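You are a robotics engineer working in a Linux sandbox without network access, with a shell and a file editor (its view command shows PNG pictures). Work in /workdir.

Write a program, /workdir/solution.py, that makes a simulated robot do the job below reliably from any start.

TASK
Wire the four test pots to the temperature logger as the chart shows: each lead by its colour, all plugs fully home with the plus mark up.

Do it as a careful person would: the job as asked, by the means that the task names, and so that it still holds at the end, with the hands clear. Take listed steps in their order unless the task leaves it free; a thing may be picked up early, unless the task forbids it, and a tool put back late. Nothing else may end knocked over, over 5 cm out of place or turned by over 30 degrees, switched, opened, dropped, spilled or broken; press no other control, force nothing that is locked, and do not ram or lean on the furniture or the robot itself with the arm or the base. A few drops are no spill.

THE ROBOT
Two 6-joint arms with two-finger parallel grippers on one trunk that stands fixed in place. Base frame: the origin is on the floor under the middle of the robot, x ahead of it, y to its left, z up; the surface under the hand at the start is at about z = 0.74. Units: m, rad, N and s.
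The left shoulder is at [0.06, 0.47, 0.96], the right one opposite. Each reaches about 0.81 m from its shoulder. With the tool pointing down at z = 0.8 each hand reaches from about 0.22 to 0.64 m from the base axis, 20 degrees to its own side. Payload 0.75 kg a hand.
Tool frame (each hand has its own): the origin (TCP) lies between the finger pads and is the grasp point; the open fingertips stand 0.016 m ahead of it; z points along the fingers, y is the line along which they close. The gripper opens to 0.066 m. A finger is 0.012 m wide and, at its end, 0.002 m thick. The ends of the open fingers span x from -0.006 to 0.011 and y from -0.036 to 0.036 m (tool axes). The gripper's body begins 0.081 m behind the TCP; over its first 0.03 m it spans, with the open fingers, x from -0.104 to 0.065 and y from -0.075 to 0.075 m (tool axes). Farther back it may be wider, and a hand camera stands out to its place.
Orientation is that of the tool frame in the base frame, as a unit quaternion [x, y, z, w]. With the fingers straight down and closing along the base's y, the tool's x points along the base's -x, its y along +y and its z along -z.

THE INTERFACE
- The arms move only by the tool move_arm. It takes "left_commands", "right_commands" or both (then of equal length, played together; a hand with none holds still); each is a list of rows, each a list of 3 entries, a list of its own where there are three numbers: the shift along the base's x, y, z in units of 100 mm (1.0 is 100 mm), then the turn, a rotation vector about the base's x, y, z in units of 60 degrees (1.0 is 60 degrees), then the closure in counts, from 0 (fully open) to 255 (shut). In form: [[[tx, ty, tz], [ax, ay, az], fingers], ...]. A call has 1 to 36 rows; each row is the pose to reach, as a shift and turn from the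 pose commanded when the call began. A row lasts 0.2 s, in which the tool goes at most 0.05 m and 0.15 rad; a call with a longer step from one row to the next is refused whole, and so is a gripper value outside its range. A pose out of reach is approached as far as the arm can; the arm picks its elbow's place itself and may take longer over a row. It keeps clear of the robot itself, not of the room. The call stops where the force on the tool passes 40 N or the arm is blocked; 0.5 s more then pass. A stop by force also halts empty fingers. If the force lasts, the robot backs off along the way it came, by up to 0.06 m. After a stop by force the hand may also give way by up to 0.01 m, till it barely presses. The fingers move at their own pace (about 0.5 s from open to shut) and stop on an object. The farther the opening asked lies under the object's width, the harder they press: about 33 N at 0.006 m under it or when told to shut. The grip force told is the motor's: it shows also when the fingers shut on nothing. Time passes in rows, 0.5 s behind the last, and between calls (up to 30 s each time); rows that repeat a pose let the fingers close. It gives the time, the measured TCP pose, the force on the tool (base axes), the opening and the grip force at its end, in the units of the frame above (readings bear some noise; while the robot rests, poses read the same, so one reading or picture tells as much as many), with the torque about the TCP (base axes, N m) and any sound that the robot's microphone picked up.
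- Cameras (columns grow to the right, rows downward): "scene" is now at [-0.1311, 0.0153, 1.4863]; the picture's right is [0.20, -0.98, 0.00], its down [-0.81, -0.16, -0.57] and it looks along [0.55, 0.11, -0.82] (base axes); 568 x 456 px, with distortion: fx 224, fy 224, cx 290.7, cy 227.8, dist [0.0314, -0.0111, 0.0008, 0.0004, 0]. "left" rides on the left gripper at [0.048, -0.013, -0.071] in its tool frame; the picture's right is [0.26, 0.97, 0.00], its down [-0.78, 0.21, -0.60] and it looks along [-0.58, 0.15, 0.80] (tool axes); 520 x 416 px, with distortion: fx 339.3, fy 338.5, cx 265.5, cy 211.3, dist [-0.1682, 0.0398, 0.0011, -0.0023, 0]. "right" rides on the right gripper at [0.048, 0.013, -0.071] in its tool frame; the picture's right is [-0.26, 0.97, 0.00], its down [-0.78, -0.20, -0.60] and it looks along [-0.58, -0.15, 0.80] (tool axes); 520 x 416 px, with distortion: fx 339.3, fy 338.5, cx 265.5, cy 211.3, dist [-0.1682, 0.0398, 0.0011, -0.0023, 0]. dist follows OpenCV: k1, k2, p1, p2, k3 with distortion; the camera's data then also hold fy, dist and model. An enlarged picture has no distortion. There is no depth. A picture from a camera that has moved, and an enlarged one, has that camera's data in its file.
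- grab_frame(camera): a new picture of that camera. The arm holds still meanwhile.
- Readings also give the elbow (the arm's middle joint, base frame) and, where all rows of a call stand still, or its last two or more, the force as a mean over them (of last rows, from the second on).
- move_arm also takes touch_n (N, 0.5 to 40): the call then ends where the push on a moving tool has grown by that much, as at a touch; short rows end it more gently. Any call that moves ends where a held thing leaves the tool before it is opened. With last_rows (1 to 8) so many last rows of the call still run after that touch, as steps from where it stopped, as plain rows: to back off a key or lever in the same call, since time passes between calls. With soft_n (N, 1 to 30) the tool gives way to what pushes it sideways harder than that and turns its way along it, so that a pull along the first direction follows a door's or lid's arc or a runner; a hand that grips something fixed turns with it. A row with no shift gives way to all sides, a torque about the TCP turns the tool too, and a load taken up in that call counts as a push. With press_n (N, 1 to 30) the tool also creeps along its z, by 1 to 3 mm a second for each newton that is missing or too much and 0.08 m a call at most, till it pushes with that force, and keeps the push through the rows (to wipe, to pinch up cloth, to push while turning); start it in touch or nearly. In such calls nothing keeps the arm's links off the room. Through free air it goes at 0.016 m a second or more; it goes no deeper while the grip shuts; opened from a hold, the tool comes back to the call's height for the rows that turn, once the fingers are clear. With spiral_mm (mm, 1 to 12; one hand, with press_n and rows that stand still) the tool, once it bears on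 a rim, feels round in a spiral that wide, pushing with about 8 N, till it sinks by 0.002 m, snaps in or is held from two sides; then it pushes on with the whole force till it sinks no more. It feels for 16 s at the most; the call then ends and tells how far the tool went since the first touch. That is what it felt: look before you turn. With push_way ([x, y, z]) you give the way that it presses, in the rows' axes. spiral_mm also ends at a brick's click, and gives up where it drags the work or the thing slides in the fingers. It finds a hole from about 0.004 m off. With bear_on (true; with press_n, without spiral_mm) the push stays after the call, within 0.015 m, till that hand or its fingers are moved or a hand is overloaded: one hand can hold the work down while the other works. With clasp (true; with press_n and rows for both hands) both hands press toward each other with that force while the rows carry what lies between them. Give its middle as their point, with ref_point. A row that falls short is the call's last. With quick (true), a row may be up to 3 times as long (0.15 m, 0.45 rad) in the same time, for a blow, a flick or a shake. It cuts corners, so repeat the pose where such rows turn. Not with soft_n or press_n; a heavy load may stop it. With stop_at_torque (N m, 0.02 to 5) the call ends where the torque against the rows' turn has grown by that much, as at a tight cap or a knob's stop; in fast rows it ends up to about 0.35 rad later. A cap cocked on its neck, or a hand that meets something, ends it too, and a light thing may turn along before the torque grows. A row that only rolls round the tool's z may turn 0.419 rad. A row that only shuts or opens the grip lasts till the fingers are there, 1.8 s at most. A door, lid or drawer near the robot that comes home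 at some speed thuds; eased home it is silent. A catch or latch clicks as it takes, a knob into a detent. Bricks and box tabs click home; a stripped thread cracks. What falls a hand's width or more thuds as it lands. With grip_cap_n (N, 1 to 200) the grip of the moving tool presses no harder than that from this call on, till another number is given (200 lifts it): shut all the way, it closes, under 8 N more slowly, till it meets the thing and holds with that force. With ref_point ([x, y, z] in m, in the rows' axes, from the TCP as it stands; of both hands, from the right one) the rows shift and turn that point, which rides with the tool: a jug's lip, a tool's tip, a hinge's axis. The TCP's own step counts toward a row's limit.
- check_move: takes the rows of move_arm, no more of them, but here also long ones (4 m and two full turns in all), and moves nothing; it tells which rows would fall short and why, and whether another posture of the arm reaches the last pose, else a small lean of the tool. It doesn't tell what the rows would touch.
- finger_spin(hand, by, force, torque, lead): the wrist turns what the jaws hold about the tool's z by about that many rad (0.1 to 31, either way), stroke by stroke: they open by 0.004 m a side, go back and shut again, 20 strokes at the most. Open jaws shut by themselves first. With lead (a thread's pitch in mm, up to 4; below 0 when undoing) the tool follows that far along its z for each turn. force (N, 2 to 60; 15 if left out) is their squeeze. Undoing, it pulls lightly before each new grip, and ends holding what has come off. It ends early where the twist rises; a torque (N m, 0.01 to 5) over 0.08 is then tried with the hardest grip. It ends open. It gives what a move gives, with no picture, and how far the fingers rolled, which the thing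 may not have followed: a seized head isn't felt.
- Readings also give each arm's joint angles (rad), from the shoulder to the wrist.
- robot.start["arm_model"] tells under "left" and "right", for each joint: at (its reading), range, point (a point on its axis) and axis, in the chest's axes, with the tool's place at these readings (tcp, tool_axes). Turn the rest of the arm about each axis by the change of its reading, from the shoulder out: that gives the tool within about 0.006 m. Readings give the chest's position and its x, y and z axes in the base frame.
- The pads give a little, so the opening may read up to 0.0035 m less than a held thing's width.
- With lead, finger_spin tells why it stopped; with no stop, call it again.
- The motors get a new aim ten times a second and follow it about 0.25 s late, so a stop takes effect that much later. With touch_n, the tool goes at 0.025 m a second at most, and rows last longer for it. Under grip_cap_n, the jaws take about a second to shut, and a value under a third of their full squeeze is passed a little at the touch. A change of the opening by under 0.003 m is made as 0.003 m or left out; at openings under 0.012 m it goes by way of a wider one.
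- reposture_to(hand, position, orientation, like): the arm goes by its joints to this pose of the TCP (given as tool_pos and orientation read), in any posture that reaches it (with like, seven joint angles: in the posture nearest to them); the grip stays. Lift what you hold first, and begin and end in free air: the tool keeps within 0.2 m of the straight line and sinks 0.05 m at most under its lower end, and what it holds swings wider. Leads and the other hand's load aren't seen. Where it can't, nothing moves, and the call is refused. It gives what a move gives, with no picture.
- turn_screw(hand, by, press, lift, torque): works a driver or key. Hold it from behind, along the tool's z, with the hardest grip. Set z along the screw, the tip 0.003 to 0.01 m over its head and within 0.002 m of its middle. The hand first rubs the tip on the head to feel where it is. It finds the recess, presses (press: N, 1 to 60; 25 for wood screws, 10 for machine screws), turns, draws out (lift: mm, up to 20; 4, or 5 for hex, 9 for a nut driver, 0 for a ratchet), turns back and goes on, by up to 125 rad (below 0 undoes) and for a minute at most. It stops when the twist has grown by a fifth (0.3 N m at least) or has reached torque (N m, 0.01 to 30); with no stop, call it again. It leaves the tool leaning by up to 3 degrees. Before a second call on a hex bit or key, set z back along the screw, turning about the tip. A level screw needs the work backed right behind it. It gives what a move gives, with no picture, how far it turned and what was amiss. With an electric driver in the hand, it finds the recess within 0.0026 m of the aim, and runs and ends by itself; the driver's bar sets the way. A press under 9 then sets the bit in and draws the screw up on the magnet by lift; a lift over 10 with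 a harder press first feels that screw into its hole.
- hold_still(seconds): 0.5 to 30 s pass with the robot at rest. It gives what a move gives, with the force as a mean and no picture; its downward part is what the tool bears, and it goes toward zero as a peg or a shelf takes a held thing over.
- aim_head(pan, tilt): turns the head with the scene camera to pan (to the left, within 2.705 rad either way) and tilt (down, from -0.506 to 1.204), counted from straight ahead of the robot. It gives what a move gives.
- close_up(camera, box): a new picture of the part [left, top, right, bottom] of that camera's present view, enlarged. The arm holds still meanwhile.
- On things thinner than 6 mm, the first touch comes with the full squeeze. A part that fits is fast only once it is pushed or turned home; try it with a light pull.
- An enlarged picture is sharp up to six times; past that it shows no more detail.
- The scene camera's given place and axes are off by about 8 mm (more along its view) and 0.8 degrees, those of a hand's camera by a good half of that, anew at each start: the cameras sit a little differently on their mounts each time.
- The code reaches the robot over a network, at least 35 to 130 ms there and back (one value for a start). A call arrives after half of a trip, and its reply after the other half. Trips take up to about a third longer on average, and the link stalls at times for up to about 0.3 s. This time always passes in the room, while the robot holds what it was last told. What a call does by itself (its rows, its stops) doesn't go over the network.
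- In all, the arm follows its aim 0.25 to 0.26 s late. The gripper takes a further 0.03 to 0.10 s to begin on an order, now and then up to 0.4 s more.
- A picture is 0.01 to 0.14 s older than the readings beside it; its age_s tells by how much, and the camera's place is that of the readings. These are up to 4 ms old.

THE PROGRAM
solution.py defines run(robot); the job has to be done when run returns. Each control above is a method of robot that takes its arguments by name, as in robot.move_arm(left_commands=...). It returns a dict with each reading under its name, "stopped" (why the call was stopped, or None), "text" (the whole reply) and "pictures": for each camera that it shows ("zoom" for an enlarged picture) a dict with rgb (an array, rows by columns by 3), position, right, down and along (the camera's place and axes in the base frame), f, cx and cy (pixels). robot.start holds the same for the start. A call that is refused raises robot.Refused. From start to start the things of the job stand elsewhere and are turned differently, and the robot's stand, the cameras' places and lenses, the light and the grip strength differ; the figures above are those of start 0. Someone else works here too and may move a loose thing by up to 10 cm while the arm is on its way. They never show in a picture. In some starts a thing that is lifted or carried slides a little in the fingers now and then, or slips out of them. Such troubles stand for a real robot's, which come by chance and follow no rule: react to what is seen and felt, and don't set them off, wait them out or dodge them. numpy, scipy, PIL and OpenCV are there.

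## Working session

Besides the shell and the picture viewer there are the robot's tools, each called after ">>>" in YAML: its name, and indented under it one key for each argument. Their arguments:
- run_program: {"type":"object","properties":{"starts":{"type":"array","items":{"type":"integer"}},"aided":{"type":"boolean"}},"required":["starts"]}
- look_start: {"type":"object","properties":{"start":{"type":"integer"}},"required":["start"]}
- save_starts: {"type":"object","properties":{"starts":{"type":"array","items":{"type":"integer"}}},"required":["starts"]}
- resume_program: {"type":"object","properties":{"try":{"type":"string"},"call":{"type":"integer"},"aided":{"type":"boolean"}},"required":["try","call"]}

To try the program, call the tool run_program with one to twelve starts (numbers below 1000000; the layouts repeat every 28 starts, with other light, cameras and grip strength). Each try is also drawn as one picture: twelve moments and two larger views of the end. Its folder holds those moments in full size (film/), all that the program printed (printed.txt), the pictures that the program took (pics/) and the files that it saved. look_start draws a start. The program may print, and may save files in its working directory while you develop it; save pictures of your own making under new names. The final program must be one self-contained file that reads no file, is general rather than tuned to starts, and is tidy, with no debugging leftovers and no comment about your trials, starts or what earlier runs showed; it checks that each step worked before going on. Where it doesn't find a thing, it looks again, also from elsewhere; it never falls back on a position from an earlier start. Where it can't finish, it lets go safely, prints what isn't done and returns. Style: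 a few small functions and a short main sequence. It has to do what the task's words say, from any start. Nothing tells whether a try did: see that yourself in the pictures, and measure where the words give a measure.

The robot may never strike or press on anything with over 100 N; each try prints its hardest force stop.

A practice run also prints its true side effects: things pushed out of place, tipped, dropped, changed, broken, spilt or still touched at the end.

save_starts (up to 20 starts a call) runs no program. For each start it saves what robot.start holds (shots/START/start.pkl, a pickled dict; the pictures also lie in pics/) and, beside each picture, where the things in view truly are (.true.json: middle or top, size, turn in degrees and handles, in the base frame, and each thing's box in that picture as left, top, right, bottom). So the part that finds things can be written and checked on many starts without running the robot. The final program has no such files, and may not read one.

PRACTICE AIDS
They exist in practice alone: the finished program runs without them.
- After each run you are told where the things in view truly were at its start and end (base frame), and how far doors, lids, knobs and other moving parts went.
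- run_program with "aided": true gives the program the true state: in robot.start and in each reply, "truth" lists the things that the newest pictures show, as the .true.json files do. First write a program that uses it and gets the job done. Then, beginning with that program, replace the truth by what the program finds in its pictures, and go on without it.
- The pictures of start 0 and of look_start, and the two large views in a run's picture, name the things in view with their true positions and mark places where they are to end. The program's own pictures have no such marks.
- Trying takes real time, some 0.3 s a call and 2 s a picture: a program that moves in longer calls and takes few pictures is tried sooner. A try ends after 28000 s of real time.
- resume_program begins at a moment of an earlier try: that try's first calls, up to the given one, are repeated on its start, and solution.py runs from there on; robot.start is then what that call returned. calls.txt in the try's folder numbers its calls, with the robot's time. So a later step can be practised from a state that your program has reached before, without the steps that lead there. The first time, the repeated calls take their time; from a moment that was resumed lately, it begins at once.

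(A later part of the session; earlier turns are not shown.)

>>> run_program:
  starts: [391,363,419,447]

```text
start 391: the program ran to its end; ended at 803 s after 553 calls; force stops 0; side effects: none; picture: runs/036_start391/film.png
truly, at the start (base frame, m): yellow lead middle [0.279, 0.213, 0.742]; yellow plug middle [0.387, 0.189, 0.746], turned -121.0 degrees; yellow plug middle [0.351, 0.129, 0.746], turned -121.0 degrees; green lead middle [0.326, -0.31, 0.742]; green plug middle [0.436, -0.291, 0.746], turned -99.0 degrees; green plug middle [0.426, -0.361, 0.746], turned -99.0 degrees; orange lead middle [0.235, 0.335, 0.74]; orange plug middle [0.331, 0.393, 0.746], turned -77.0 degrees; orange plug middle [0.345, 0.324, 0.747], turned -74.0 degrees; purple lead middle [0.333, 0.086, 0.742]; purple plug middle [0.442, 0.062, 0.746], turned -121.0 degrees; purple plug middle [0.406, 0.002, 0.746], turned -121.0 degrees
truly, at the end (base frame, m): yellow lead middle [0.42, 0.17, 0.754]; yellow plug middle [0.512, 0.34, 0.78], turned -90.0 degrees; yellow plug middle [0.512, 0.005, 0.78], turned -90.0 degrees; green lead middle [0.405, 0.162, 0.755]; green plug middle [0.511, 0.225, 0.78], turned -90.0 degrees; green plug middle [0.512, 0.105, 0.78], turned -90.0 degrees; orange lead middle [0.404, -0.106, 0.755]; orange plug middle [0.511, -0.045, 0.78], turned -90.0 degrees; orange plug middle [0.512, -0.165, 0.78], turned -90.0 degrees; purple lead middle [0.42, -0.109, 0.754]; purple plug middle [0.512, 0.055, 0.78], turned -90.0 degrees; purple plug middle [0.512, -0.28, 0.78], turned -90.0 degrees
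all eight plugs are home

start 363: the program ran to its end; ended at 392 s after 247 calls; force stops 4, the hardest at 61 N; side effects: yellow lead is still touched; picture: runs/036_start363/film.png
truly, at the start (base frame, m): yellow lead middle [0.279, 0.213, 0.742]; yellow plug middle [0.387, 0.189, 0.746], turned -121.0 degrees; yellow plug middle [0.351, 0.129, 0.746], turned -121.0 degrees; green lead middle [0.326, -0.31, 0.742]; green plug middle [0.436, -0.291, 0.746], turned -99.0 degrees; green plug middle [0.426, -0.361, 0.746], turned -99.0 degrees; orange lead middle [0.235, 0.335, 0.74]; orange plug middle [0.331, 0.393, 0.746], turned -77.0 degrees; orange plug middle [0.345, 0.324, 0.747], turned -74.0 degrees; purple lead middle [0.333, 0.086, 0.742]; purple plug middle [0.442, 0.062, 0.746], turned -121.0 degrees; purple plug middle [0.406, 0.002, 0.746], turned -121.0 degrees
truly, at the end (base frame, m): yellow lead middle [0.444, 0.125, 0.821]; yellow plug middle [0.51, 0.336, 0.781], turned -80.0 degrees; yellow plug middle [0.51, 0.003, 0.784], turned -86.0 degrees; green lead middle [0.257, -0.207, 0.742]; green plug middle [0.304, -0.072, 0.746], turned -52.0 degrees; green plug middle [0.407, -0.342, 0.746], turned -146.0 degrees; orange lead middle [0.255, 0.437, 0.742]; orange plug middle [0.384, 0.518, 0.746], turned -75.0 degrees; orange plug middle [0.345, 0.329, 0.746], turned -112.0 degrees; purple lead middle [0.36, 0.064, 0.749]; purple plug middle [0.512, 0.055, 0.78], turned -90.0 degrees; purple plug middle [0.403, -0.017, 0.746], turned -122.0 degrees; wiring chart middle [0.804, 0.125, 0.903], turned -88.0 degrees
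trying again: the fingers caught something along with the purple plug
trying again: the right arm stopped in row 3 (right hand): the force on the tool passed its limit at 61 N (the readings are from after the stop); the commanded pose is now the measured one
trying again: the right arm stopped in row 9 (right hand): the force on the tool passed its limit at 48 N (the readings are from after the stop); the commanded pose is now the measured one
broken off: the right arm stopped in row 7 (right hand): the force on the tool passed its limit at 45 N (the readings are from after the stop); the commanded pose is now the measured one
not done: no plug is home in CH 1, CH 4, pot 2, pot 3, pot 4

start 419: the program ran to its end; ended at 802 s after 558 calls; force stops 0; side effects: none; picture: runs/036_start419/film.png
truly, at the start (base frame, m): yellow lead middle [0.279, 0.213, 0.742]; yellow plug middle [0.387, 0.189, 0.746], turned -121.0 degrees; yellow plug middle [0.351, 0.129, 0.746], turned -121.0 degrees; green lead middle [0.326, -0.31, 0.742]; green plug middle [0.436, -0.291, 0.746], turned -99.0 degrees; green plug middle [0.426, -0.361, 0.746], turned -99.0 degrees; orange lead middle [0.235, 0.335, 0.74]; orange plug middle [0.331, 0.393, 0.746], turned -77.0 degrees; orange plug middle [0.345, 0.324, 0.747], turned -74.0 degrees; purple lead middle [0.333, 0.086, 0.742]; purple plug middle [0.442, 0.062, 0.746], turned -121.0 degrees; purple plug middle [0.406, 0.002, 0.746], turned -121.0 degrees
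truly, at the end (base frame, m): yellow lead middle [0.42, 0.171, 0.754]; yellow plug middle [0.512, 0.34, 0.78], turned -91.0 degrees; yellow plug middle [0.512, 0.005, 0.78], turned -90.0 degrees; green lead middle [0.405, 0.163, 0.755]; green plug middle [0.512, 0.225, 0.78], turned -90.0 degrees; green plug middle [0.512, 0.105, 0.78], turned -91.0 degrees; orange lead middle [0.405, -0.105, 0.756]; orange plug middle [0.512, -0.045, 0.78], turned -90.0 degrees; orange plug middle [0.512, -0.165, 0.78], turned -90.0 degrees; purple lead middle [0.42, -0.109, 0.753]; purple plug middle [0.512, 0.055, 0.78], turned -90.0 degrees; purple plug middle [0.512, -0.28, 0.78], turned -90.0 degrees
all eight plugs are home

start 447: the program ran to its end; ended at 359 s after 243 calls; force stops 1, the hardest at 47 N; side effects: yellow lead is still touched; picture: runs/036_start447/film.png
truly, at the start (base frame, m): yellow lead middle [0.279, 0.213, 0.742]; yellow plug middle [0.387, 0.189, 0.746], turned -121.0 degrees; yellow plug middle [0.351, 0.129, 0.746], turned -121.0 degrees; green lead middle [0.326, -0.31, 0.742]; green plug middle [0.436, -0.291, 0.746], turned -99.0 degrees; green plug middle [0.426, -0.361, 0.746], turned -99.0 degrees; orange lead middle [0.235, 0.335, 0.74]; orange plug middle [0.331, 0.393, 0.746], turned -77.0 degrees; orange plug middle [0.345, 0.324, 0.747], turned -74.0 degrees; purple lead middle [0.333, 0.086, 0.742]; purple plug middle [0.442, 0.062, 0.746], turned -121.0 degrees; purple plug middle [0.406, 0.002, 0.746], turned -121.0 degrees
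truly, at the end (base frame, m): yellow lead middle [0.433, 0.124, 0.799]; yellow plug middle [0.511, 0.337, 0.78], turned -81.0 degrees; yellow plug middle [0.51, 0.004, 0.781], turned -87.0 degrees; green lead middle [0.252, -0.188, 0.742]; green plug middle [0.302, -0.053, 0.746], turned -55.0 degrees; green plug middle [0.397, -0.329, 0.746], turned -150.0 degrees; orange lead middle [0.231, 0.426, 0.738]; orange plug middle [0.341, 0.514, 0.746], turned -76.0 degrees; orange plug middle [0.344, 0.327, 0.746], turned -105.0 degrees; purple lead middle [0.358, 0.063, 0.749]; purple plug middle [0.512, 0.055, 0.78], turned -91.0 degrees; purple plug middle [0.401, -0.015, 0.746], turned -120.0 degrees; wiring chart middle [0.804, 0.125, 0.903], turned -88.0 degrees
trying again: the fingers caught something along with the purple plug
trying again: the right arm stopped in row 4 (right hand): the force on the tool passed its limit at 47 N (the readings are from after the stop); the commanded pose is now the measured one
broken off: -1 is not a number from 0 to 255
not done: no plug is home in CH 1, CH 4, pot 2, pot 3, pot 4
```

```bash
cd /workdir && grep -n "MOVE\|PLAN" runs/036_start363/log.txt | cut -c1-200; echo; sed -n '/MOVE purple/,$p' runs/036_start447/log.txt | tail -42 | cut -c1-190; ls runs/036_start447/ov | tail -30
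```

```text
8:#26 PLAN [y<o,p<y] n15 c30.8 oL>41,54 yR>*(4.9) oL>36,40 gL>32,-6 pL>* gR>36,-12 yL>* pR>*(3.9) gL>36,16 gR>* gL>* oR>36,4 oL>32,10 oR>* oL>*
9:#26 MOVE orange CH 4 from [351. 409.] 10 to [405. 540.]
20:#54 PLAN [p<y] n14 c29.9 gL>32,-6 yR>*(5.0) pL>* gR>36,-12 yL>* oL>36,40 pR>*(3.9) gL>36,16 gR>* gL>* oR>36,4 oL>32,10 oR>* oL>*
21:#54 MOVE green pot 2 from [ 457. -277.] -10 to [315. -60.]
31:#81 PLAN [p<y] n14 c29.6 yR>*(4.9) pL>* oL>36,40 gR>32,-10 yL>* pR>*(3.9) gL>32,6 gR>32,-2 gL>* gR>* oR>36,4 oL>32,10 oR>* oL>*
32:#81 MOVE yellow CH 3 from [369. 135.] -30 to socket
53:#125 PLAN [p<y] n13 c23.8 pL>* yL>* pR>*(3.9) oL>36,40 gR>36,-12 gL>32,2 gL>36,16 gR>* gL>* oR>36,4 oL>32,10 oR>* oL>*
54:#125 MOVE purple CH 2 from [461.  67.] -30 to socket
75:#169 PLAN [p<y] n12 c21.0 yL>* pR>*(3.9) oL>36,40 gR>36,-12 gL>32,2 gL>36,16 gR>* gL>* oR>36,4 oL>32,10 oR>* oL>*
76:#169 MOVE yellow pot 1 from [403. 219.] 50 to socket
96:#212 PLAN [p<y] n11 c20.9 pR>*(6.4) oL>36,40 gR>36,-12 gL>32,2 gL>36,16 gR>* gL>* oR>36,4 oL>32,10 oR>* oL>*
97:#212 MOVE purple pot 4 from [432.  26.] -20 to socket hemmed

#143    plug [-1.6 -5.  -3.6] 2 q [2.09, -0.62, 0.52]
#145    plug [-0.2  0.8  0.6] 0 q [2.08, -0.61, 0.44]
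#148    plug [-1.  -0.4  0.1] 0 q [2.09, -0.66, 0.4]
#150    creep 1 [-0.2  1.2 -1.6] [ 0.   0.  -0.3] [-5.6 -4.3  4.5]
#152    creep 2 [  0.    0.  -12.3] [-0.5 -1.3 -0.5] [-8.3 -3.7  8. ]
#154   held [-0.6  0.6  1. ] [-0.3 -1.2  2.3] gap 0.0241
#159    creep 4 [ -1.8   4.6 -12. ] [-0.3 -3.3 -1.4] [1.3 3.5 6.7]
#159   put [0.4 3.1 1.5] [-0.7 -0.4 -0.1] [1.3 3.5 6.7]
#166 PLAN [p<y] n11 c21.5 yL>* pR>*(4.1) oL>39,38 gR>35,-12 gL>35,16 gR>* gL>* oR>30,2(3.3) oL>30,10 oR>* oL>*
#166 MOVE yellow pot 1 from [391. 205.] 50 to socket
#166  pick left yellow 22 tip 1.8
#168    plug [-4.4 -1.9 -1.1] -6 q [1.72, -0.46, 1.03]
#170    plug [-0.1  0.3 -0.3] 0 q [1.76, -0.49, 0.91]
#173    plug [-0.3 -0.3  0.3] 0 q [1.76, -0.5, 0.89]
#175    creep 1 [ 1.  -0.8 -1.3] [ 0.6 -0.1  0.2] [-6.5  7.7  3.7]
#180    creep 5 [  0.6  -0.1 -11.8] [-1.2  2.4 -0.2] [-1.2  2.4  0.8]
#182   held [1.5 0.3 0.7] [-0.2 -1.8 -0.5] gap 0.0241
#182  plug_in pot 1
#184    sock 8 [ 3.1 -1.6 -0.5] [ 0.2 -0.3 -1.3] at [-95.2 -14.9  -2.1] [-1.1  1.9  1.2]
#186    holes [ 1.5  0.5 -0.3] at [-64.4   0.6  -2. ] [0.2 0.3 0.1]
#188    holes [ 0.3 -1.  -1.1] at [-40.4   0.7  -0.7] [-0.3  0.1  0.1]
#190    holes [ 0.1 -0.2 -0.3] at [-29.4  -0.5   0.1] [-0.2 -0.  -0. ]
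#192    holes [-0.3 -0.3 -0.1] at [-22.2   0.1  -0.2] [-0.2 -0.  -0.1]
#200   entered [-11.4  -0.4   0.1] [-0.1  0.1 -0.2] [-13.    2.9   3.8] held [1.4 0.2 0.7] [-0.2 -1.6 -0.4] q [1.93, -0.3, 0.42]
#201    push 3.5 [-10.9  -0.1   0. ] [0.2 0.1 0.1] [-11.8   0.3   2.9] 
#202    push 7.0 [-9.1 -0.   0.4] [0.2 0.1 0.1] [-7.3 -0.6  0.8] 
#203    push 10.5 [-6.9 -0.2 -0.1] [-0.1  0.1  0. ] [-16.2   2.    0. ] 
#204    push 14.0 [-4.9 -0.1  0.1] [0.3 0.2 0.1] [-20.9  -0.1   1.6] 
#205    push 17.5 [-2.   0.1  0.1] [ 0.3 -0.  -0. ] [-19.7  -0.6  -0.3] 
#206    push 21.0 [-0.4  0.2  0.1] [0.1 0.2 0.2] [-29.4  -0.1   3.5] snap
#206  HOME
#213 PLAN [p<y] n10 c20.3 pR>*(5.9) oL>39,38 gR>35,-12 gL>35,16 gR>* gL>* oR>30,2 oL>30,10 oR>* oL>*
#213 MOVE purple pot 4 from [422.   8.] -20 to socket hemmed
#213  pick right purple 30 tip 4.5
#215    plug [-0.9 -2.7 -0.5] -5 q [0.76, -0.56, 1.34]
#217    plug [-0.3 -0.3 -0.2] 0 q [0.65, -0.53, 1.38]
#220    plug [-0.1  0.3  0.3] 0 q [0.65, -0.54, 1.36]
#222    creep 1 [ 0.8 -0.1 -1.5] [0.3 0.5 0.3] [ -5.6 -11.2   2.5]
#225    creep 3 [  0.3   0.5 -11.7] [-0.5 -0.1  1.3] [-1.  -3.5  2.5]
#232    creep 4 [-6.   3.8 -5. ] [-2.2 -4.5 -7. ] [11.5  4.1  3.7]
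#232 pick FAILED the fingers caught something along with the purple plug
#236 send FAILED the right arm stopped in row 4 (right hand): the force on the tool passed its limit at 47 N (the readings are from after the stop); the commanded pose is now the measured on
116plug.jpg
118holes.jpg
118plug.jpg
120holes.jpg
120plug.jpg
141map.jpg
143plug.jpg
145plug.jpg
148plug.jpg
154plug.jpg
166map.jpg
168plug.jpg
170plug.jpg
173plug.jpg
182plug.jpg
184plug.jpg
184sock.jpg
186holes.jpg
186plug.jpg
188holes.jpg
188plug.jpg
190holes.jpg
190plug.jpg
192holes.jpg
192plug.jpg
213map.jpg
215plug.jpg
217plug.jpg
220plug.jpg
227plug.jpg
```

```bash
cd /workdir && cat maps.sh mont.py; grep -n "MOVE" runs/036_start391/log.txt | cut -c1-200; grep -n "MOVE" runs/036_start419/log.txt | cut -c1-200
```

```text
#!/bin/bash
# maps.sh run [first] [count] [cols] [scale]
python3 - "$@" <<'PY'
import sys,glob,cv2,numpy as np
a=sys.argv; f=sorted(glob.glob(f'/workdir/runs/{a[1]}/ov/*map.jpg')); i=int(a[2]) if len(a)>2 else 0; n=int(a[3]) if len(a)>3 else 18; c=int(a[4]) if len(a)>4 else 3; s=float(a[5]) if len(a)>5 else 0.65
ims=[cv2.resize(cv2.imread(x),None,fx=s,fy=s,interpolation=cv2.INTER_AREA) for x in f[i:i+n]]; ims+=[0*ims[0]]*(-len(ims)%c)
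cv2.imwrite('/workdir/v/a.png',np.vstack([np.hstack(ims[k:k+c]) for k in range(0,len(ims),c)])); print(len(f))
PY
import sys,cv2,numpy as np,os
def mont(files,out,cols=3,scale=1.0,rot=False):
    ims=[]
    for f in files:
        im=cv2.imread(f) if isinstance(f,str) else f
        if rot: im=im[::-1,::-1].copy()
        if scale!=1: im=cv2.resize(im,None,fx=scale,fy=scale,interpolation=cv2.INTER_AREA if scale<1 else cv2.INTER_CUBIC)
        if isinstance(f,str): cv2.putText(im,os.path.basename(f)[:-4],(3,14),0,0.5,(0,0,255),1)
        ims.append(im)
    h=max(i.shape[0] for i in ims); w=max(i.shape[1] for i in ims)
    rows=(len(ims)+cols-1)//cols
    M=np.zeros((rows*h,cols*w,3),np.uint8)
    for k,i in enumerate(ims):
        M[k//cols*h:k//cols*h+i.shape[0],k%cols*w:k%cols*w+i.shape[1]]=i
    cv2.imwrite(out,M)
if __name__=='__main__':
    a=sys.argv[1:]
    rot='-r' in a
    if rot: a.remove('-r')
    mont(a[3:],a[0],int(a[1]),float(a[2]),rot)
9:#26 MOVE orange CH 4 from [347. 393.] 10 to [399. 540.]
21:#54 MOVE yellow CH 3 from [365. 119.] -30 to socket
42:#96 MOVE purple CH 2 from [455.  53.] -30 to socket
64:#142 MOVE green pot 2 from [ 451. -291.] -10 to [309. -60.]
75:#169 MOVE green CH 1 from [ 407. -343.] -60 to [ 354. -120.]
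86:#192 MOVE yellow pot 1 from [401. 201.] 40 to socket
108:#235 MOVE purple pot 4 from [421.  -7.] -30 to socket
130:#277 MOVE orange CH 4 from [399. 529.] 10 to [399. 380.]
141:#300 MOVE green pot 2 from [317. -51.] 30 to [354. 160.]
152:#326 MOVE green CH 1 from [ 357. -137.] -60 to socket
173:#371 MOVE green pot 2 from [355. 171.] 30 to socket
194:#413 MOVE orange pot 3 from [362. 320.] -20 to [354.  40.]
205:#441 MOVE orange CH 4 from [374. 372.] 70 to [309. 100.]
216:#468 MOVE orange pot 3 from [356.  28.] -20 to socket
236:#509 MOVE orange CH 4 from [304. 105.] 90 to socket
9:#26 MOVE orange CH 4 from [354. 396.] 20 to [407. 540.]
20:#51 MOVE yellow CH 3 from [373. 115.] -30 to socket
41:#95 MOVE purple CH 2 from [463.  47.] -30 to socket
63:#138 MOVE green pot 2 from [ 455. -297.] -10 to [317. -60.]
74:#163 MOVE green CH 1 from [ 407. -343.] -60 to [ 362. -120.]
85:#188 MOVE yellow pot 1 from [411. 199.] 40 to socket
108:#233 MOVE purple pot 4 from [427.  -9.] -30 to socket
130:#275 MOVE orange CH 4 from [410. 540.] 20 to [407. 380.]
141:#299 MOVE green pot 2 from [321. -47.] 30 to [362. 160.]
152:#323 MOVE green CH 1 from [ 363. -137.] -60 to socket
174:#369 MOVE green pot 2 from [363. 169.] 30 to socket
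196:#414 MOVE orange pot 3 from [369. 313.] -30 to [362.  40.]
208:#443 MOVE orange CH 4 from [386. 374.] 70 to [317. 100.]
219:#468 MOVE orange pot 3 from [364.  32.] -20 to socket
241:#515 MOVE orange CH 4 from [310. 109.] 90 to socket
```

```bash
cd /workdir && R=runs/036_start447/ov; python mont.py v/a.png 3 1.0 $R/215plug.jpg $R/220plug.jpg $R/227plug.jpg; python mont.py v/b.png 2 1.0 $R/166map.jpg $R/213map.jpg $(ls runs/036_start391/ov/*map.jpg | sed -n '1p;7p'); sed -n '97,$p' runs/036_start363/log.txt | cut -c1-170
```

```text
#212 MOVE purple pot 4 from [432.  26.] -20 to socket hemmed
#212  pick right purple 26 tip 4.5
#214    plug [-2.5 -2.2 -1.3] -5 q [0.76, -0.48, 1.32]
#216    plug [-0.   0.2  0.4] 0 q [0.67, -0.47, 1.36]
#219    plug [-0.   0.   0.2] 0 q [0.69, -0.47, 1.33]
#221    creep 1 [-0.6 -0.6 -2.6] [ 0.1 -0.5 -0.3] [2.5 5.1 1.6]
#223    creep 2 [  0.1  -0.5 -12.3] [-0.  -0.4 -0.4] [1.  0.3 3.4]
#230    creep 4 [-5.6  0.6 -4.7] [-2.1  0.7 -2.5] [16.3 13.7  0.5]
#230 pick FAILED the fingers caught something along with the purple plug
#234 send FAILED the right arm stopped in row 3 (right hand): the force on the tool passed its limit at 61 N (the readings are from after the stop); the commanded pose is
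#237 send FAILED the right arm stopped in row 9 (right hand): the force on the tool passed its limit at 48 N (the readings are from after the stop); the commanded pose is
#240 send FAILED the right arm stopped in row 7 (right hand): the force on the tool passed its limit at 45 N (the readings are from after the stop); the commanded pose is
#247 send FAILED the right arm stopped in row 6 (right hand): the force on the tool passed its limit at 50 N (the readings are from after the stop); the commanded pose is
```

View /workdir/v/a.png

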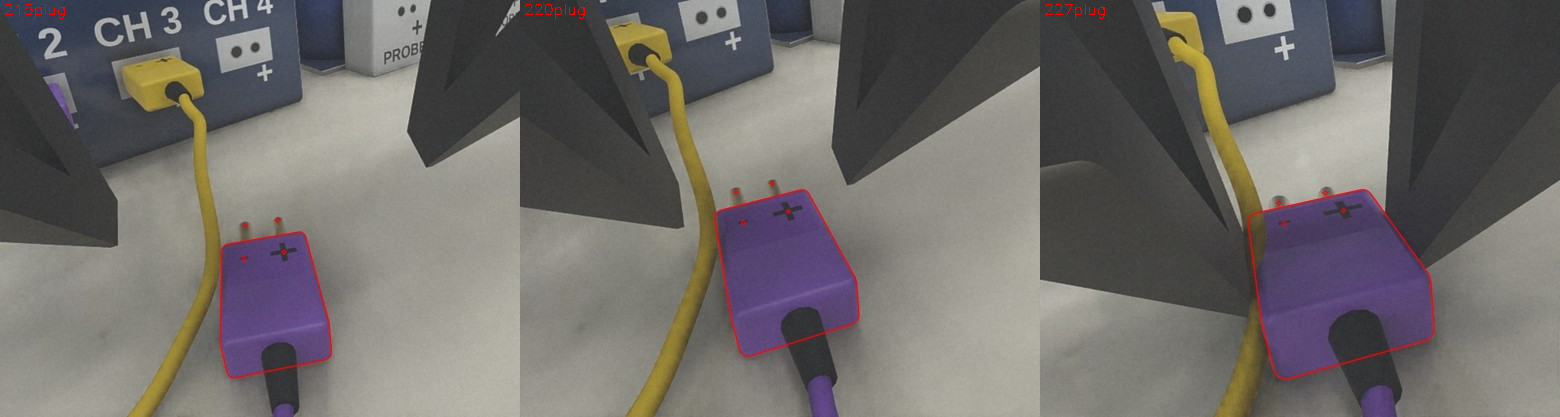

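View /workdir/v/b.png

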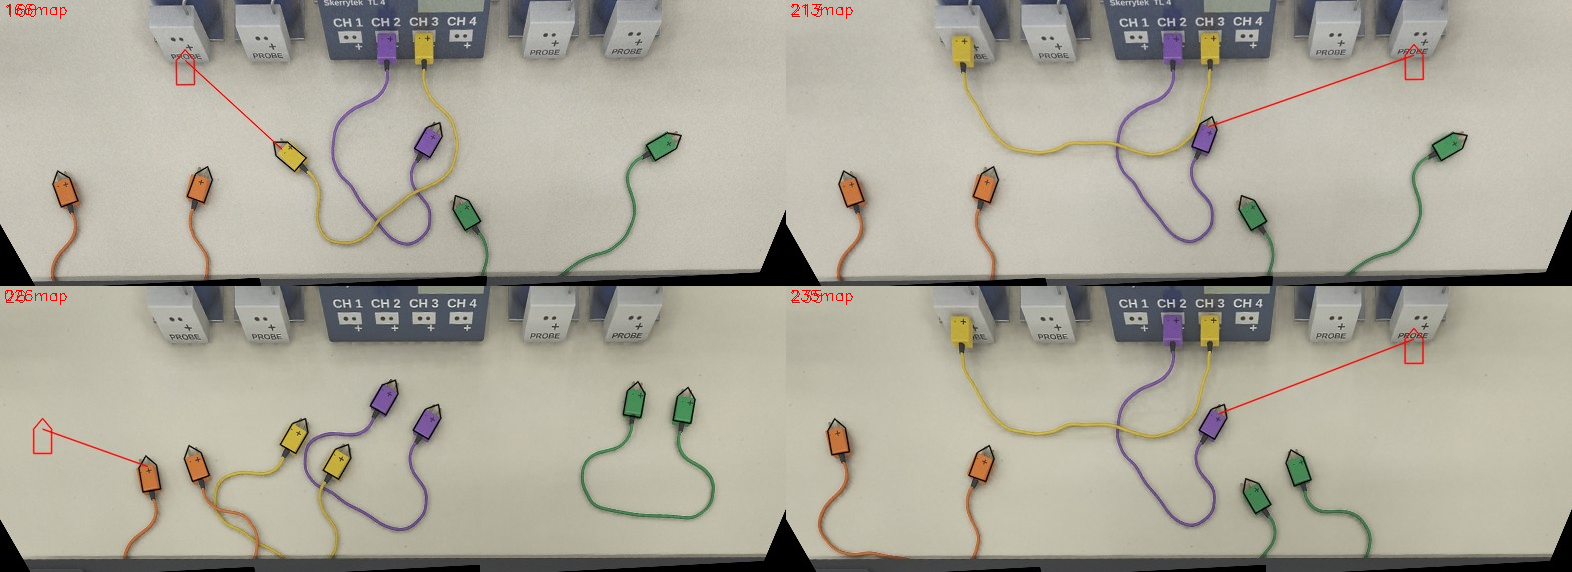

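```bash
cd /workdir && ls runs/036_start447/film runs/036_start447/pics | tail -30; tail -22 runs/036_start447/calls.txt | cut -c1-200; cat t32.py
```

```text
194_zoom.json
194_zoom.png
197_zoom.json
197_zoom.png
206_zoom.json
206_zoom.png
209_zoom.json
209_zoom.png
211_zoom.json
211_zoom.png
213_zoom.json
213_zoom.png
215_zoom.json
215_zoom.png
217_zoom.json
217_zoom.png
237_zoom.json
237_zoom.png
238_zoom.json
238_zoom.png
239_zoom.json
239_zoom.png
242_zoom.json
242_zoom.png
244_zoom.json
244_zoom.png
247_zoom.json
247_zoom.png
254_zoom.json
254_zoom.png
220 335.5 s close_up
221 336.8 s move_arm
222 337.6 s move_arm
223 338.4 s move_arm
224 339.2 s move_arm
225 340.0 s move_arm
226 341.0 s move_arm
227 341.1 s close_up
228 342.8 s move_arm
229 343.5 s move_arm
230 344.3 s move_arm
231 345.1 s move_arm
232 345.9 s move_arm
233 346.9 s move_arm
234 347.8 s move_arm
235 350.2 s move_arm
236 351.7 s move_arm
237 352.7 s move_arm
238 353.8 s move_arm
239 354.6 s move_arm
240 356.9 s move_arm
241 358.5 s move_arm
import rec,sys,numpy as np
L=rec.load(sys.argv[1]); side=sys.argv[2]
for n in range(int(sys.argv[3]),int(sys.argv[4])+1):
    name,kw,r=L[n]
    if name=='move_arm':
        rows=kw.get(side+'_commands')
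        print(n,len(rows),np.round(np.array(rows[-1][0])*100,1),rows[-1][2],'pos',r[side+'_tool_pos'],'F',r[side+'_force'],'T',r[side+'_wrist_torque'],'gap',r[side+'_finger_gap'],'q',np.delete(r[side+'_joint angles'],2).tolist(),r['stopped'] and 'STOP',r.get('heard') or '')
```

```bash
cd /workdir && python t32.py 036_start447 right 224 243 | cut -c1-170; ls runs/036_start447/film; ls -t runs/036_start447/pics/*.png | sort | tail -12
```

```text
224 1 [-1.5  1.9 -3.6] 120 pos [0.4107, 0.0136, 0.7598] F [-8.5, -19.4, 3.6] T [0.11, -0.12, 0.11] gap 0.0348 q [1.103, 1.204, 0.625, -0.506, 1.354, 1.566] None 
225 1 [-1.8  0.4  1.1] 120 pos [0.4094, 0.0141, 0.7596] F [-1.0, -3.5, 2.5] T [-0.01, -0.04, 0.04] gap 0.0348 q [1.105, 1.204, 0.625, -0.506, 1.354, 1.569] None 
226 1 [0. 0. 0.] 255 pos [0.4092, 0.0144, 0.7598] F [-2.1, -5.2, 4.0] T [0.05, 0.03, -0.05] gap 0.0244 q [1.105, 1.204, 0.623, -0.506, 1.354, 1.574] None 
228 5 [ -7.7 -26.6  19.3] 255 pos [0.4024, -0.0163, 0.7648] F [12.3, 16.0, -2.9] T [-0.11, 0.06, -0.09] gap 0.0259 q [1.094, 1.033, 0.96, -0.543, 1.211, 1.663] None 
229 1 [-5.5  3.5 -4.6] 255 pos [0.4021, -0.0159, 0.7652] F [10.5, 9.9, -1.9] T [-0.14, 0.06, -0.16] gap 0.0259 q [1.096, 1.031, 0.962, -0.545, 1.211, 1.674] None 
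230 1 [-5.3  3.2 -5.1] 255 pos [0.4007, -0.0141, 0.7658] F [7.3, -0.8, -0.4] T [-0.11, 0.06, -0.15] gap 0.0259 q [1.101, 1.031, 0.962, -0.55, 1.21, 1.689] None 
231 1 [-4.2  1.5 -6. ] 255 pos [0.3997, -0.0118, 0.7663] F [5.7, -5.1, 3.5] T [-0.11, 0.06, -0.16] gap 0.0259 q [1.105, 1.031, 0.962, -0.553, 1.204, 1.702] None 
232 1 [-3.1 -0.8 -6.5] 255 pos [0.3988, -0.0081, 0.7667] F [11.5, 4.1, 3.7] T [-0.12, 0.09, -0.16] gap 0.0259 q [1.112, 1.031, 0.962, -0.56, 1.196, 1.721] None 
233 2 [11.6 -0.2 15.3] 255 pos [0.3997, -0.0089, 0.7664] F [7.2, 2.5, -0.8] T [0.13, -0.02, -0.01] gap 0.0259 q [1.11, 1.031, 0.965, -0.567, 1.192, 1.73] None 
234 1 [0. 0. 0.] 100 pos [0.3967, -0.0087, 0.7654] F [3.1, -1.9, -0.2] T [0.24, -0.02, 0.04] gap 0.04 q [1.114, 1.031, 0.965, -0.559, 1.197, 1.73] None 
235 9 [-44.1   0.9  76.6] 100 pos [0.3791, -0.0208, 0.8224] F [30.1, 18.9, -13.1] T [0.19, 0.05, -0.13] gap 0.0422 q [1.138, 0.887, 1.056, -0.555, 1.292, 1.752] None 
236 22 [ -76.7 -518.   176.3] 0 pos [0.3806, -0.0389, 0.8361] F [10.5, 12.3, -4.9] T [-0.17, -0.03, -0.21] gap 0.0659 q [1.115, 0.806, 1.157, -0.541, 1.264, 1.682] STOP 
237 2 [0. 0. 0.] 0 pos [0.3796, -0.0409, 0.8301] F [13.8, 22.7, -7.2] T [-0.16, -0.01, -0.23] gap 0.0662 q [1.114, 0.805, 1.178, -0.538, 1.243, 1.672] None 
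00_0s.png
01_14s.png
02_26s.png
03_64s.png
04_86s.png
05_128s.png
06_142s.png
07_182s.png
08_218s.png
09_273s.png
10_305s.png
11_359s.png
runs/036_start447/pics/209_zoom.png
runs/036_start447/pics/211_zoom.png
runs/036_start447/pics/213_zoom.png
runs/036_start447/pics/215_zoom.png
runs/036_start447/pics/217_zoom.png
runs/036_start447/pics/237_zoom.png
runs/036_start447/pics/238_zoom.png
runs/036_start447/pics/239_zoom.png
runs/036_start447/pics/242_zoom.png
runs/036_start447/pics/244_zoom.png
runs/036_start447/pics/247_zoom.png
runs/036_start447/pics/254_zoom.pngTraceback (most recent call last):
  File "/workdir/t32.py", line 7, in <module>
    print(n,len(rows),np.round(np.array(rows[-1][0])*100,1),rows[-1][2],'pos',r[side+'_tool_pos'],'F',r[side+'_force'],'T',r[side+'_wrist_torque'],'gap',r[side+'_finger_gap'],'q',np.delete(r[side+'_joint angles'],2).tolist(),r['stopped'] and 'STOP',r.get('heard') or '')
            ~~~^^^^^^
TypeError: object of type 'NoneType' has no len()
```

View /workdir/runs/036_start447/film.png

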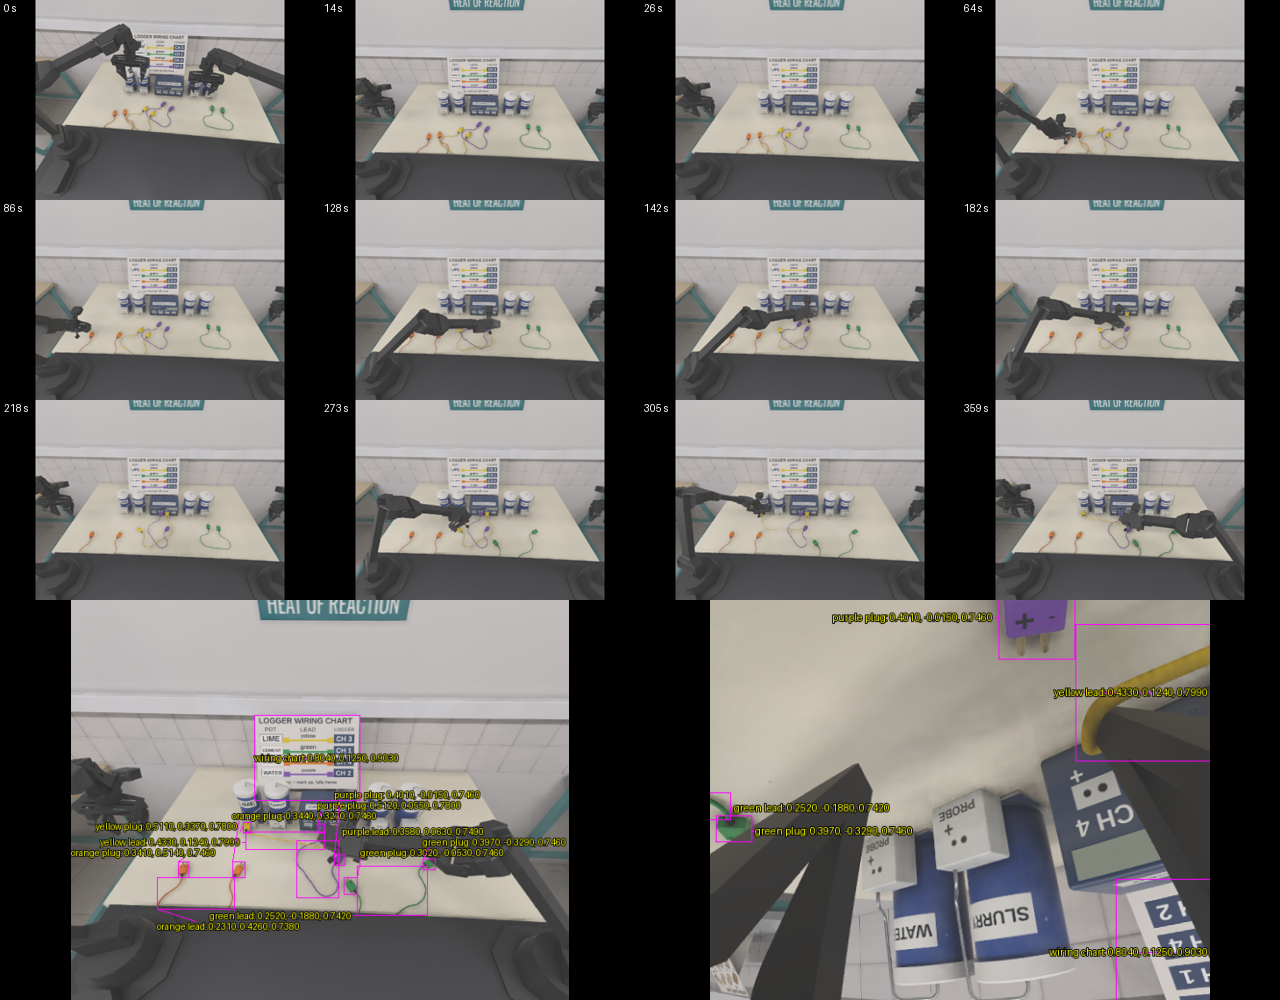

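```bash
cd /workdir && cat rec.py; echo ------; cat t48.py; echo ------; cat dev.py | head -40; echo -----; cat t54.py; ls runs | tail -32 | tr '\n' ' '
```

```text
"""development only: records every call and reply; replays them"""
import pickle, numpy as np, cv2, time
class Rec:
    def __init__(s,robot):
        s._r=robot; s.start=robot.start; s.Refused=robot.Refused; s.f=open('rec.pkl','wb'); s._dump(('start',{},robot.start)); s.n=0; s.truth=robot.start.get('truth')
    def _dump(s,e):
        r=dict(e[2]); r['pictures']={k:{**v,'rgb':cv2.imencode('.png',v['rgb'])[1]} for k,v in r.get('pictures',{}).items()}
        pickle.dump((e[0],e[1],r),s.f); s.f.flush()
    def __getattr__(s,name):
        def call(**kw):
            r=getattr(s._r,name)(**kw); s.n+=1; s.last=r
            if r.get('truth'): s.truth=r['truth']
            s._dump((name,kw,r)); return r
        return call
def load(run):
    out=[]
    with open(f'/workdir/runs/{run}/rec.pkl','rb') as f:
        while True:
            try: e=pickle.load(f)
            except EOFError: break
            for v in e[2]['pictures'].values(): v['rgb']=cv2.imdecode(v['rgb'],1)
            out.append(e)
    return out
class Replay:
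    class Refused(Exception): pass
    def __init__(s,run):
        s.log=load(run); s.start=s.log[0][2]; s.n=0; s.truth=s.start.get('truth')
    def __getattr__(s,name):
        def call(**kw):
            s.n+=1
            if s.n>=len(s.log): raise SystemExit('end of record')
            e=s.log[s.n]
            if e[0]!=name: raise SystemExit(f'diverged at {s.n}: {name} for {e[0]}')
            s.last=e[2]
            if e[2].get('truth'): s.truth=e[2]['truth']
            return e[2]
        return call
------
# replay a run and compare the calls
import sys,rec,core,numpy as np,os,dbg
class Check(rec.Replay):
    worst=0
    def __getattr__(s,name):
        f=rec.Replay.__getattr__(s,name)
        def call(**kw):
            r=f(**kw); old=s.log[s.n][1]
            flat=lambda v: np.hstack([flat(x) for x in v]) if isinstance(v,(list,tuple)) else np.array([0. if isinstance(v,str) else float(v)])
            a,b=flat(list(kw.values())),flat(list(old.values()))
            d=abs(a-b).max() if len(a)==len(b) else 99
            if d>(2 if name=="close_up" else 0.02): print('differs',s.n,name,round(d,4),flush=True); s.worst+=1
            if s.worst>5: raise SystemExit
            return r
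        return call
R=Check(sys.argv[1]); os.makedirs('/tmp/rp',exist_ok=True); os.chdir('/tmp/rp'); dbg.hook(R); core.run(R); print('calls',R.n,len(R.log))
------
import numpy as np, pickle, time
from scipy.spatial.transform import Rotation as Rot
np.set_printoptions(precision=4,suppress=True,linewidth=200)
def orient(tilt,yaw=0,roll=0):
    return Rot.from_euler('z',yaw,degrees=True)*Rot.from_euler('x',roll,degrees=True)*Rot.from_euler('y',180-tilt,degrees=True)
class Bot:
    def __init__(s,robot):
        s.r=robot; s.last=robot.start; s.log=[]
        s.cmd={h:s.pose(h) for h in ('left','right')}
        s.grip={h:0 if s.last[h+'_finger_gap']>0.06 else 255 for h in ('left','right')}
    def pose(s,h): return np.array(s.last[h+'_tool_pos']),Rot.from_quat(s.last[h+'_orientation'])
    def go(s,h,p=None,R=None,grip=None,step=0.03,astep=0.12,hold=0,**kw):
        p0,R0=s.cmd[h]
        p=p0 if p is None else np.array(p,float); R=R0 if R is None else R
        if grip is not None: s.grip[h]=grip
        d=p-p0; w=(R*R0.inv()).as_rotvec()
        n=max(1,int(np.ceil(max(np.linalg.norm(d)/step,np.linalg.norm(w)/astep))))
        n=min(n,36-hold)
        rows=[[list(d*10*min(1,(i+1)/n)),list(w*3/np.pi*min(1,(i+1)/n)),s.grip[h]] for i in range(n+hold)]
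        s.last=s.r.move_arm(**{h+'_commands':rows},**kw)
        s.cmd[h]=(p,R)
        pm,Rm=s.pose(h)
        print(h,'go',p,'err mm',(pm-p)*1000,'deg',np.degrees((Rm*R.inv()).as_rotvec()).round(2),'F',s.last[h+'_force'],'gap',s.last[h+'_finger_gap'],s.last[h+'_grasp_force'],s.last['stopped'] or '')
        s.log.append(dict(kind='go',h=h,p=p,R=R.as_matrix(),rep={k:v for k,v in s.last.items() if k!='pictures'}))
        if s.last['stopped']: s.cmd[h]=(pm,Rm)
        return s.last
    def pic(s,cam,box=None):
        r=s.r.grab_frame(camera=cam) if box is None else s.r.close_up(camera=cam,box=box)
        p=r['pictures'][cam if box is None else 'zoom']
        s.log.append(dict(kind='pic',cam=cam,box=box,pic=p,truth=r.get('truth'),rep={k:v for k,v in s.last.items() if k!='pictures'}))
        return p
    def save(s): pickle.dump(s.log,open('log.pkl','wb'))
-----
import sys,pickle,core,t28,dbg,numpy as np
bp=core.best_plan
def best(m,*a):
    r=bp(m,*a); dbg.state.update(model=m,plan=r); return r
core.best_plan=best
M0=core.Model.lay_out
def lay(self,*a):
    M0(self,*a); self.crowding*=W
core.Model.lay_out=lay
for run in sys.argv[2:]:
    S=pickle.load(open(f'runs/{run}/surveys.pkl','rb'))
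    for k in map(int,sys.argv[1].split(',')):
        for W in (1,2,4):
            p=t28.planner_of(S[k]); p.next_move(); print(run,k,W,f'[{dbg.unders(p,p.under)}]',dbg.plan_text(p),flush=True)
030_start335 031_start338 031_start343 031_start350 031_start353 031_start354 031_start355 031_start358 031_start360 031_start362 031_start363 032_start363 033_start364 033_start365 033_start366 033_start373 033_start375 033_start381 033_start382 033_start388 033_start390 033_start391 034_start363 034_start364 034_start391 035_start363 035_start364 035_start391 036_start363 036_start391 036_start419 036_start447 
```

```bash
cd /workdir && grep -l "Replay" *.py | tr '\n' ' '; echo; cat exp5.py; echo ----; cat exp4.py | head -30; echo ---; cat t28.py; sed -n '336,422p' core.py
```

```text
rec.py t10.py t13.py t16.py t17.py t18.py t2.py t20.py t23.py t25.py t26.py t4.py t44.py t48.py t49.py t5.py t50.py t51.py t6.py t7.py 
import sys; sys.path.insert(0,'/workdir')
import core, numpy as np
from core import *
from rec import Rec
np.set_printoptions(precision=2,suppress=True,linewidth=200)
def run(robot):
    robot=Rec(robot); rng=np.random.default_rng(1)
    arms=[Arm(robot,s) for s in ('left','right')]
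    for a in arms: a.park()
    r0=Arm.reposture
    def rep(self,aim):
        q,p,t=self.joints,self.pose,robot.last['time_s']
        r0(self,aim); print('  REP',q[2:],'->',self.joints[2:],'aim',aim[2:],'went',offset(p,self.pose)[:3]*1000,'miss',offset(self.forward(aim)[0],self.pose)[:3]*1000,'t',round(robot.last['time_s']-t,1),self.stopped)
        extra=[l for l in robot.last['text'].split('\n') if not l.startswith(('left','right','time','chest','head'))]
        if extra: print('   ',extra)
    Arm.reposture=rep
    for a,sg in zip(arms,(1,-1)):
        for i in range(22):
            while True:
                plug=frame((rng.uniform(0.29,0.4),sg*rng.uniform(0.28,0.5),0.80),(0,0,sg*rng.uniform(-75,75)*DEG))
                T=plug@grasp(rng.uniform(10,42)*DEG)
                q=a.posture(T)
                if a.strain(T)<12 and (q[4]*a.joints[4]<0 or rng.random()<0.02): break
            q0=a.joints
            try: a.move(T,pace=0.03)
            except Setback as e: print('SETBACK',e)
            print(a.side,q0[2:],a.joints[2:],'want',q[2:],'miss',offset(T,a.pose)[:3]*1000)
        a.park()
----
import sys,os,re; sys.path.insert(0,'/workdir')
import core, dbg
from core import *
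from rec import Rec
from dbg import log,show
CASES=[('yellow',1,'CH 3'),('yellow',0,'pot 1'),('yellow',0,'pot 2'),('yellow',1,'CH 1'),('purple',0,'CH 2'),('purple',0,'CH 4'),('purple',1,'pot 3'),('purple',1,'pot 4')]
def where(arm,socket): return (inv(socket)@arm.pose@arm.held)[:3,3]
def run(robot):
    robot=Rec(robot); dbg.hook(robot)
    k=int(round(robot.start['pictures']['left']['f']*1000+robot.start['pictures']['scene']['position'][0]*1e5))
    rng=np.random.default_rng(abs(k))
    os.makedirs('/workdir/claims',exist_ok=True)
    for i in range(99):
        try: os.close(os.open(f'/workdir/claims/{i}',os.O_CREAT|os.O_EXCL)); break
        except FileExistsError: pass
    colour,end,name=CASES[i%8]
    arms=[Arm(robot,s) for s in ('left','right')]
    for arm in arms: arm.park(); arm.calibrate()
    bench=first_to_work(lambda g:Bench(robot,g),GAZES)
    for arm in arms:
        first_to_work(lambda back: get_bearings(arm, bench, back), (0.125, 0.15, 0.11)); arm.park()
    P=Planner(arms,bench); P.survey()
    lead=[l for l in P.leads if l.colour==colour][0]
    ways=P.ways(lead,end,bench.sockets[name]); side,tilt=np.unravel_index(ways.argmin(),ways.shape); arm=arms[side]
    log('CASE',name,arm.side)
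    core.pick(arm,arm.shift@lead.ends[end],colour,grasp(TILTS[tilt]))
    guess=arm.shift@bench.sockets[name]
    def look_from(aside):
        carry(arm, guess @ frame((-0.09, arm.mount[1, 3], -0.004)) @ frame(aside), arm.shift @ bench.row)
        return sight_socket(arm, colour, name, guess)
---
# first plan for saved surveys
import pickle,sys,time,core
from core import *
CHART={"yellow": ("pot 1", "CH 3"), "green": ("pot 2", "CH 1"), "orange": ("pot 3", "CH 4"), "purple": ("pot 4", "CH 2")}
R=type('R',(),{})(); R.start=pickle.load(open(f'shots/0/start.pkl','rb'))
arms=[Arm(R,s) for s in ('left','right')]
def planner_of(item):
    tag,row,tiles=item
    b=Bench.__new__(Bench); b.row=row; b.chart=CHART; b.tiles=[]
    for t in tiles:
        v=View.__new__(View); v.__dict__.update(t); b.tiles.append(v)
    b.sockets={n:row@frame((0,y,0)) for n,y in ROW.items()}
    b.grid=table_grid((0.18,row[0,3]+0.06),(-0.6,0.7),GRID); b.read_map()
    p=Planner(arms,b,[Lead(b,c) for c in CHART])
    for l in p.leads: l.home={0,1}; l.ok=l.find(b)
    return p
def unders(p,u): return ','.join(f'{p.leads[a].colour[0]}<{p.leads[b].colour[0]}' for a,b in np.argwhere(u))
def plan_text(p):
    s=p.model; at,u=s.start[None],p.under[None]; o=[]; tot=0
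    for l,e,to in p.plan:
        c,at,u=s.move(at,u,l,e,np.array([to])); q=p.poses[to]; tot+=c[0]
        o.append(f"{p.leads[l].colour[0]}{'LR'[e]}>"+('*' if to<8 else f'{q[0,3]*100:.0f},{q[1,3]*100:.0f}')+(f'({c[0]:.1f})' if c[0]>3 else ''))
    return f'c{tot:.1f} '+' '.join(o)
if __name__=='__main__':
    S=pickle.load(open('set.pkl','rb'))
    for k in map(int,sys.argv[1:]):
        t0=time.time(); p=planner_of(S[k]); t1=time.time(); p.next_move()
        lif=[f"{p.leads[(i-8)//2].colour[0]}{'LR'[i%2]}" for i,b in np.argwhere(p.model.lifters) if p.under[(i-8)//2,b]]
        print(S[k][0],f'[{unders(p,p.under)}]',*lif,f'n{len(p.plan)}',plan_text(p),f'{t1-t0:.0f}+{time.time()-t1:.0f}s',flush=True)
        eye, points = apply(inv(pose), view.pose[:3, 3]), apply(inv(pose), points)
        on_face = (eye + (points - eye) * eye[0] / (eye[0] - points[:, :1]))[:, 1:] / MM
        return (norm(on_face[:, None] - holes[:, :2], axis=2) - np.sqrt(holes[:, 2] / np.pi)).min(1)

    pose = guess
    with contextlib.suppress(Setback):
        pose = spot_holes(view, guess, holes, 10)
    grid = face_grid(pose, (-12, 12), (-6.5, 6.5), 0.2)
    red = cv2.GaussianBlur(view.sample(grid)[..., 0].astype(np.float32), (0, 0), 1.2)
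    clear = ndimage.binary_erosion(view.sample(grid, view.clear), iterations=2)
    dark = ndimage.binary_fill_holes(red < 0.66 * np.percentile(red * clear, 85))
    labels, _, _, sizes = blobs(dark & clear)
    rims = grid[np.r_[False, sizes[:, 0] < 60][labels] & ~ndimage.binary_erosion(dark)]
    for reach in (3, 1.5, 0.6):
        rim = rims[abs(misfit(pose, rims)) < reach]
        if len(rim) < 35:
            raise Setback("the socket's holes are hidden")
        pose = refine(guess, lambda p: misfit(p, rim) / reach, doubt, pose)
    return pose


# ---------------------------------------------------------------- plugs

def rounded_body(radius=1.9 * MM):
    ways = np.array([way for way in itertools.product((0, 0.5, 1), repeat=3) if max(way) == 1])
    corner = BODY / 2 - radius + radius * ways / norm(ways, axis=1)[:, None]
    return np.vstack([corner * signs for signs in itertools.product((1, -1), repeat=3)]) - [BODY[0] / 2, 0, 0]


SHELL = rounded_body()
MIDDLE = np.array([-BODY[0] / 2, 0, 0])


def outline(corners):
    """The corners of the convex outline around some pixels, and the outward normal of each side."""
    hull = corners[cv2.convexHull(corners.astype(np.float32), returnPoints=False)[:, 0]]
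    sides = np.roll(hull, -1, 0) - hull
    return hull, np.c_[sides[:, 1], -sides[:, 0]] / np.maximum(norm(sides, axis=1), 1e-9)[:, None]


def edges_near(chroma, corners, reach, count=120):
    """The pixels near an outline at which the colour falls off most steeply, where it clearly does."""
    hull, normals = outline(corners)
    ring = np.vstack([hull, hull[:1]])
    along = np.r_[0, np.cumsum(norm(np.diff(ring, axis=0), axis=1))]
    stations = (np.arange(count) + 0.5) / count * along[-1]
    points = np.stack([np.interp(stations, along, values) for values in ring.T], -1)
    outward = normals[np.searchsorted(along, stations) - 1]
    rays = points[:, None] + np.arange(-reach, reach, 0.25)[:, None] * outward[:, None]
    fall = -ndimage.gaussian_filter1d(ndimage.map_coordinates(chroma, rays.T[::-1], order=1, mode="nearest"), 3, 0, 1)
    steepest = fall.argmax(0)
    clear = (fall.max(0) > 0.012 * np.percentile(chroma, 99.5)) & (steepest > 0) & (steepest < len(fall) - 1)
    return rays[np.arange(count), steepest][clear]


def plus_near(view, plug):
    """The pixel in the middle of the plus mark, as a list of one, or of none if there is no such mark."""
    x, y = np.mgrid[-5.5:5.6:0.25, -5.5:5.6:0.25]
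    grid = apply(plug, PLUS + np.stack([x, y, 0 * x], -1) * MM)
    shade = cv2.GaussianBlur(view.sample(grid).max(2).astype(np.float32), (0, 0), 1)
    labels, _, areas, sizes = blobs(shade < 0.8 * cv2.morphologyEx(shade, cv2.MORPH_CLOSE, disc(18)))
    marks = np.flatnonzero((areas > 150) & (areas < 640) & (sizes.min(1) > 16))
    return np.array([view.project(grid[labels == 1 + mark].mean(0)) for mark in marks[:1]]).reshape(-1, 2)


def table_grid(xs, ys, step):
    """Points at the height of a lying plug's middle; rows run along x, columns along y."""
    x, y = np.meshgrid(np.arange(*xs, step), np.arange(*ys, step), indexing="ij")
    return np.stack([x, y, np.full_like(x, TABLE + BODY[2] / 2)], -1)


def spot_plugs(show, grid, colour, headings):
    """Rough poses of the plugs of one colour, the clearest first; `show` gives the colours seen at a grid of points."""
    low, hsv, high = (hsv_of(show(grid + [0, 0, z])) for z in (-5 * MM, 0, 5 * MM))
    tint = (tinted(low, *COLOURS[colour]) & tinted(high, *COLOURS[colour])).astype(np.float32)
    dark = ((hsv[..., 2] < 0.45 * np.percentile(hsv[..., 2], 75)) * (1 - tint)).astype(np.float32)
    step = norm(grid[0, 1] - grid[0, 0]) / MM
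    u, v = np.mgrid[-int(30 / step):int(30 / step) + 1, -int(30 / step):int(30 / step) + 1] * step
    scores = []
    for heading in headings:
        x, y = u * np.cos(heading) + v * np.sin(heading), abs(v * np.cos(heading) - u * np.sin(heading))
        body, boot = (abs(x) < 18) & (y < 12.5), (abs(x + 24) < 4) & (y < 3)
        rim = (abs(x) < 25) & (y < 19) & ~body
        scores.append(cv2.filter2D(tint, -1, body / body.sum() - 0.5 * rim / rim.sum())
                      + cv2.filter2D(dark, -1, 0.3 * boot / boot.sum()))
    best, found = np.max(scores, 0), []
    while best.max() > 0.55:
```

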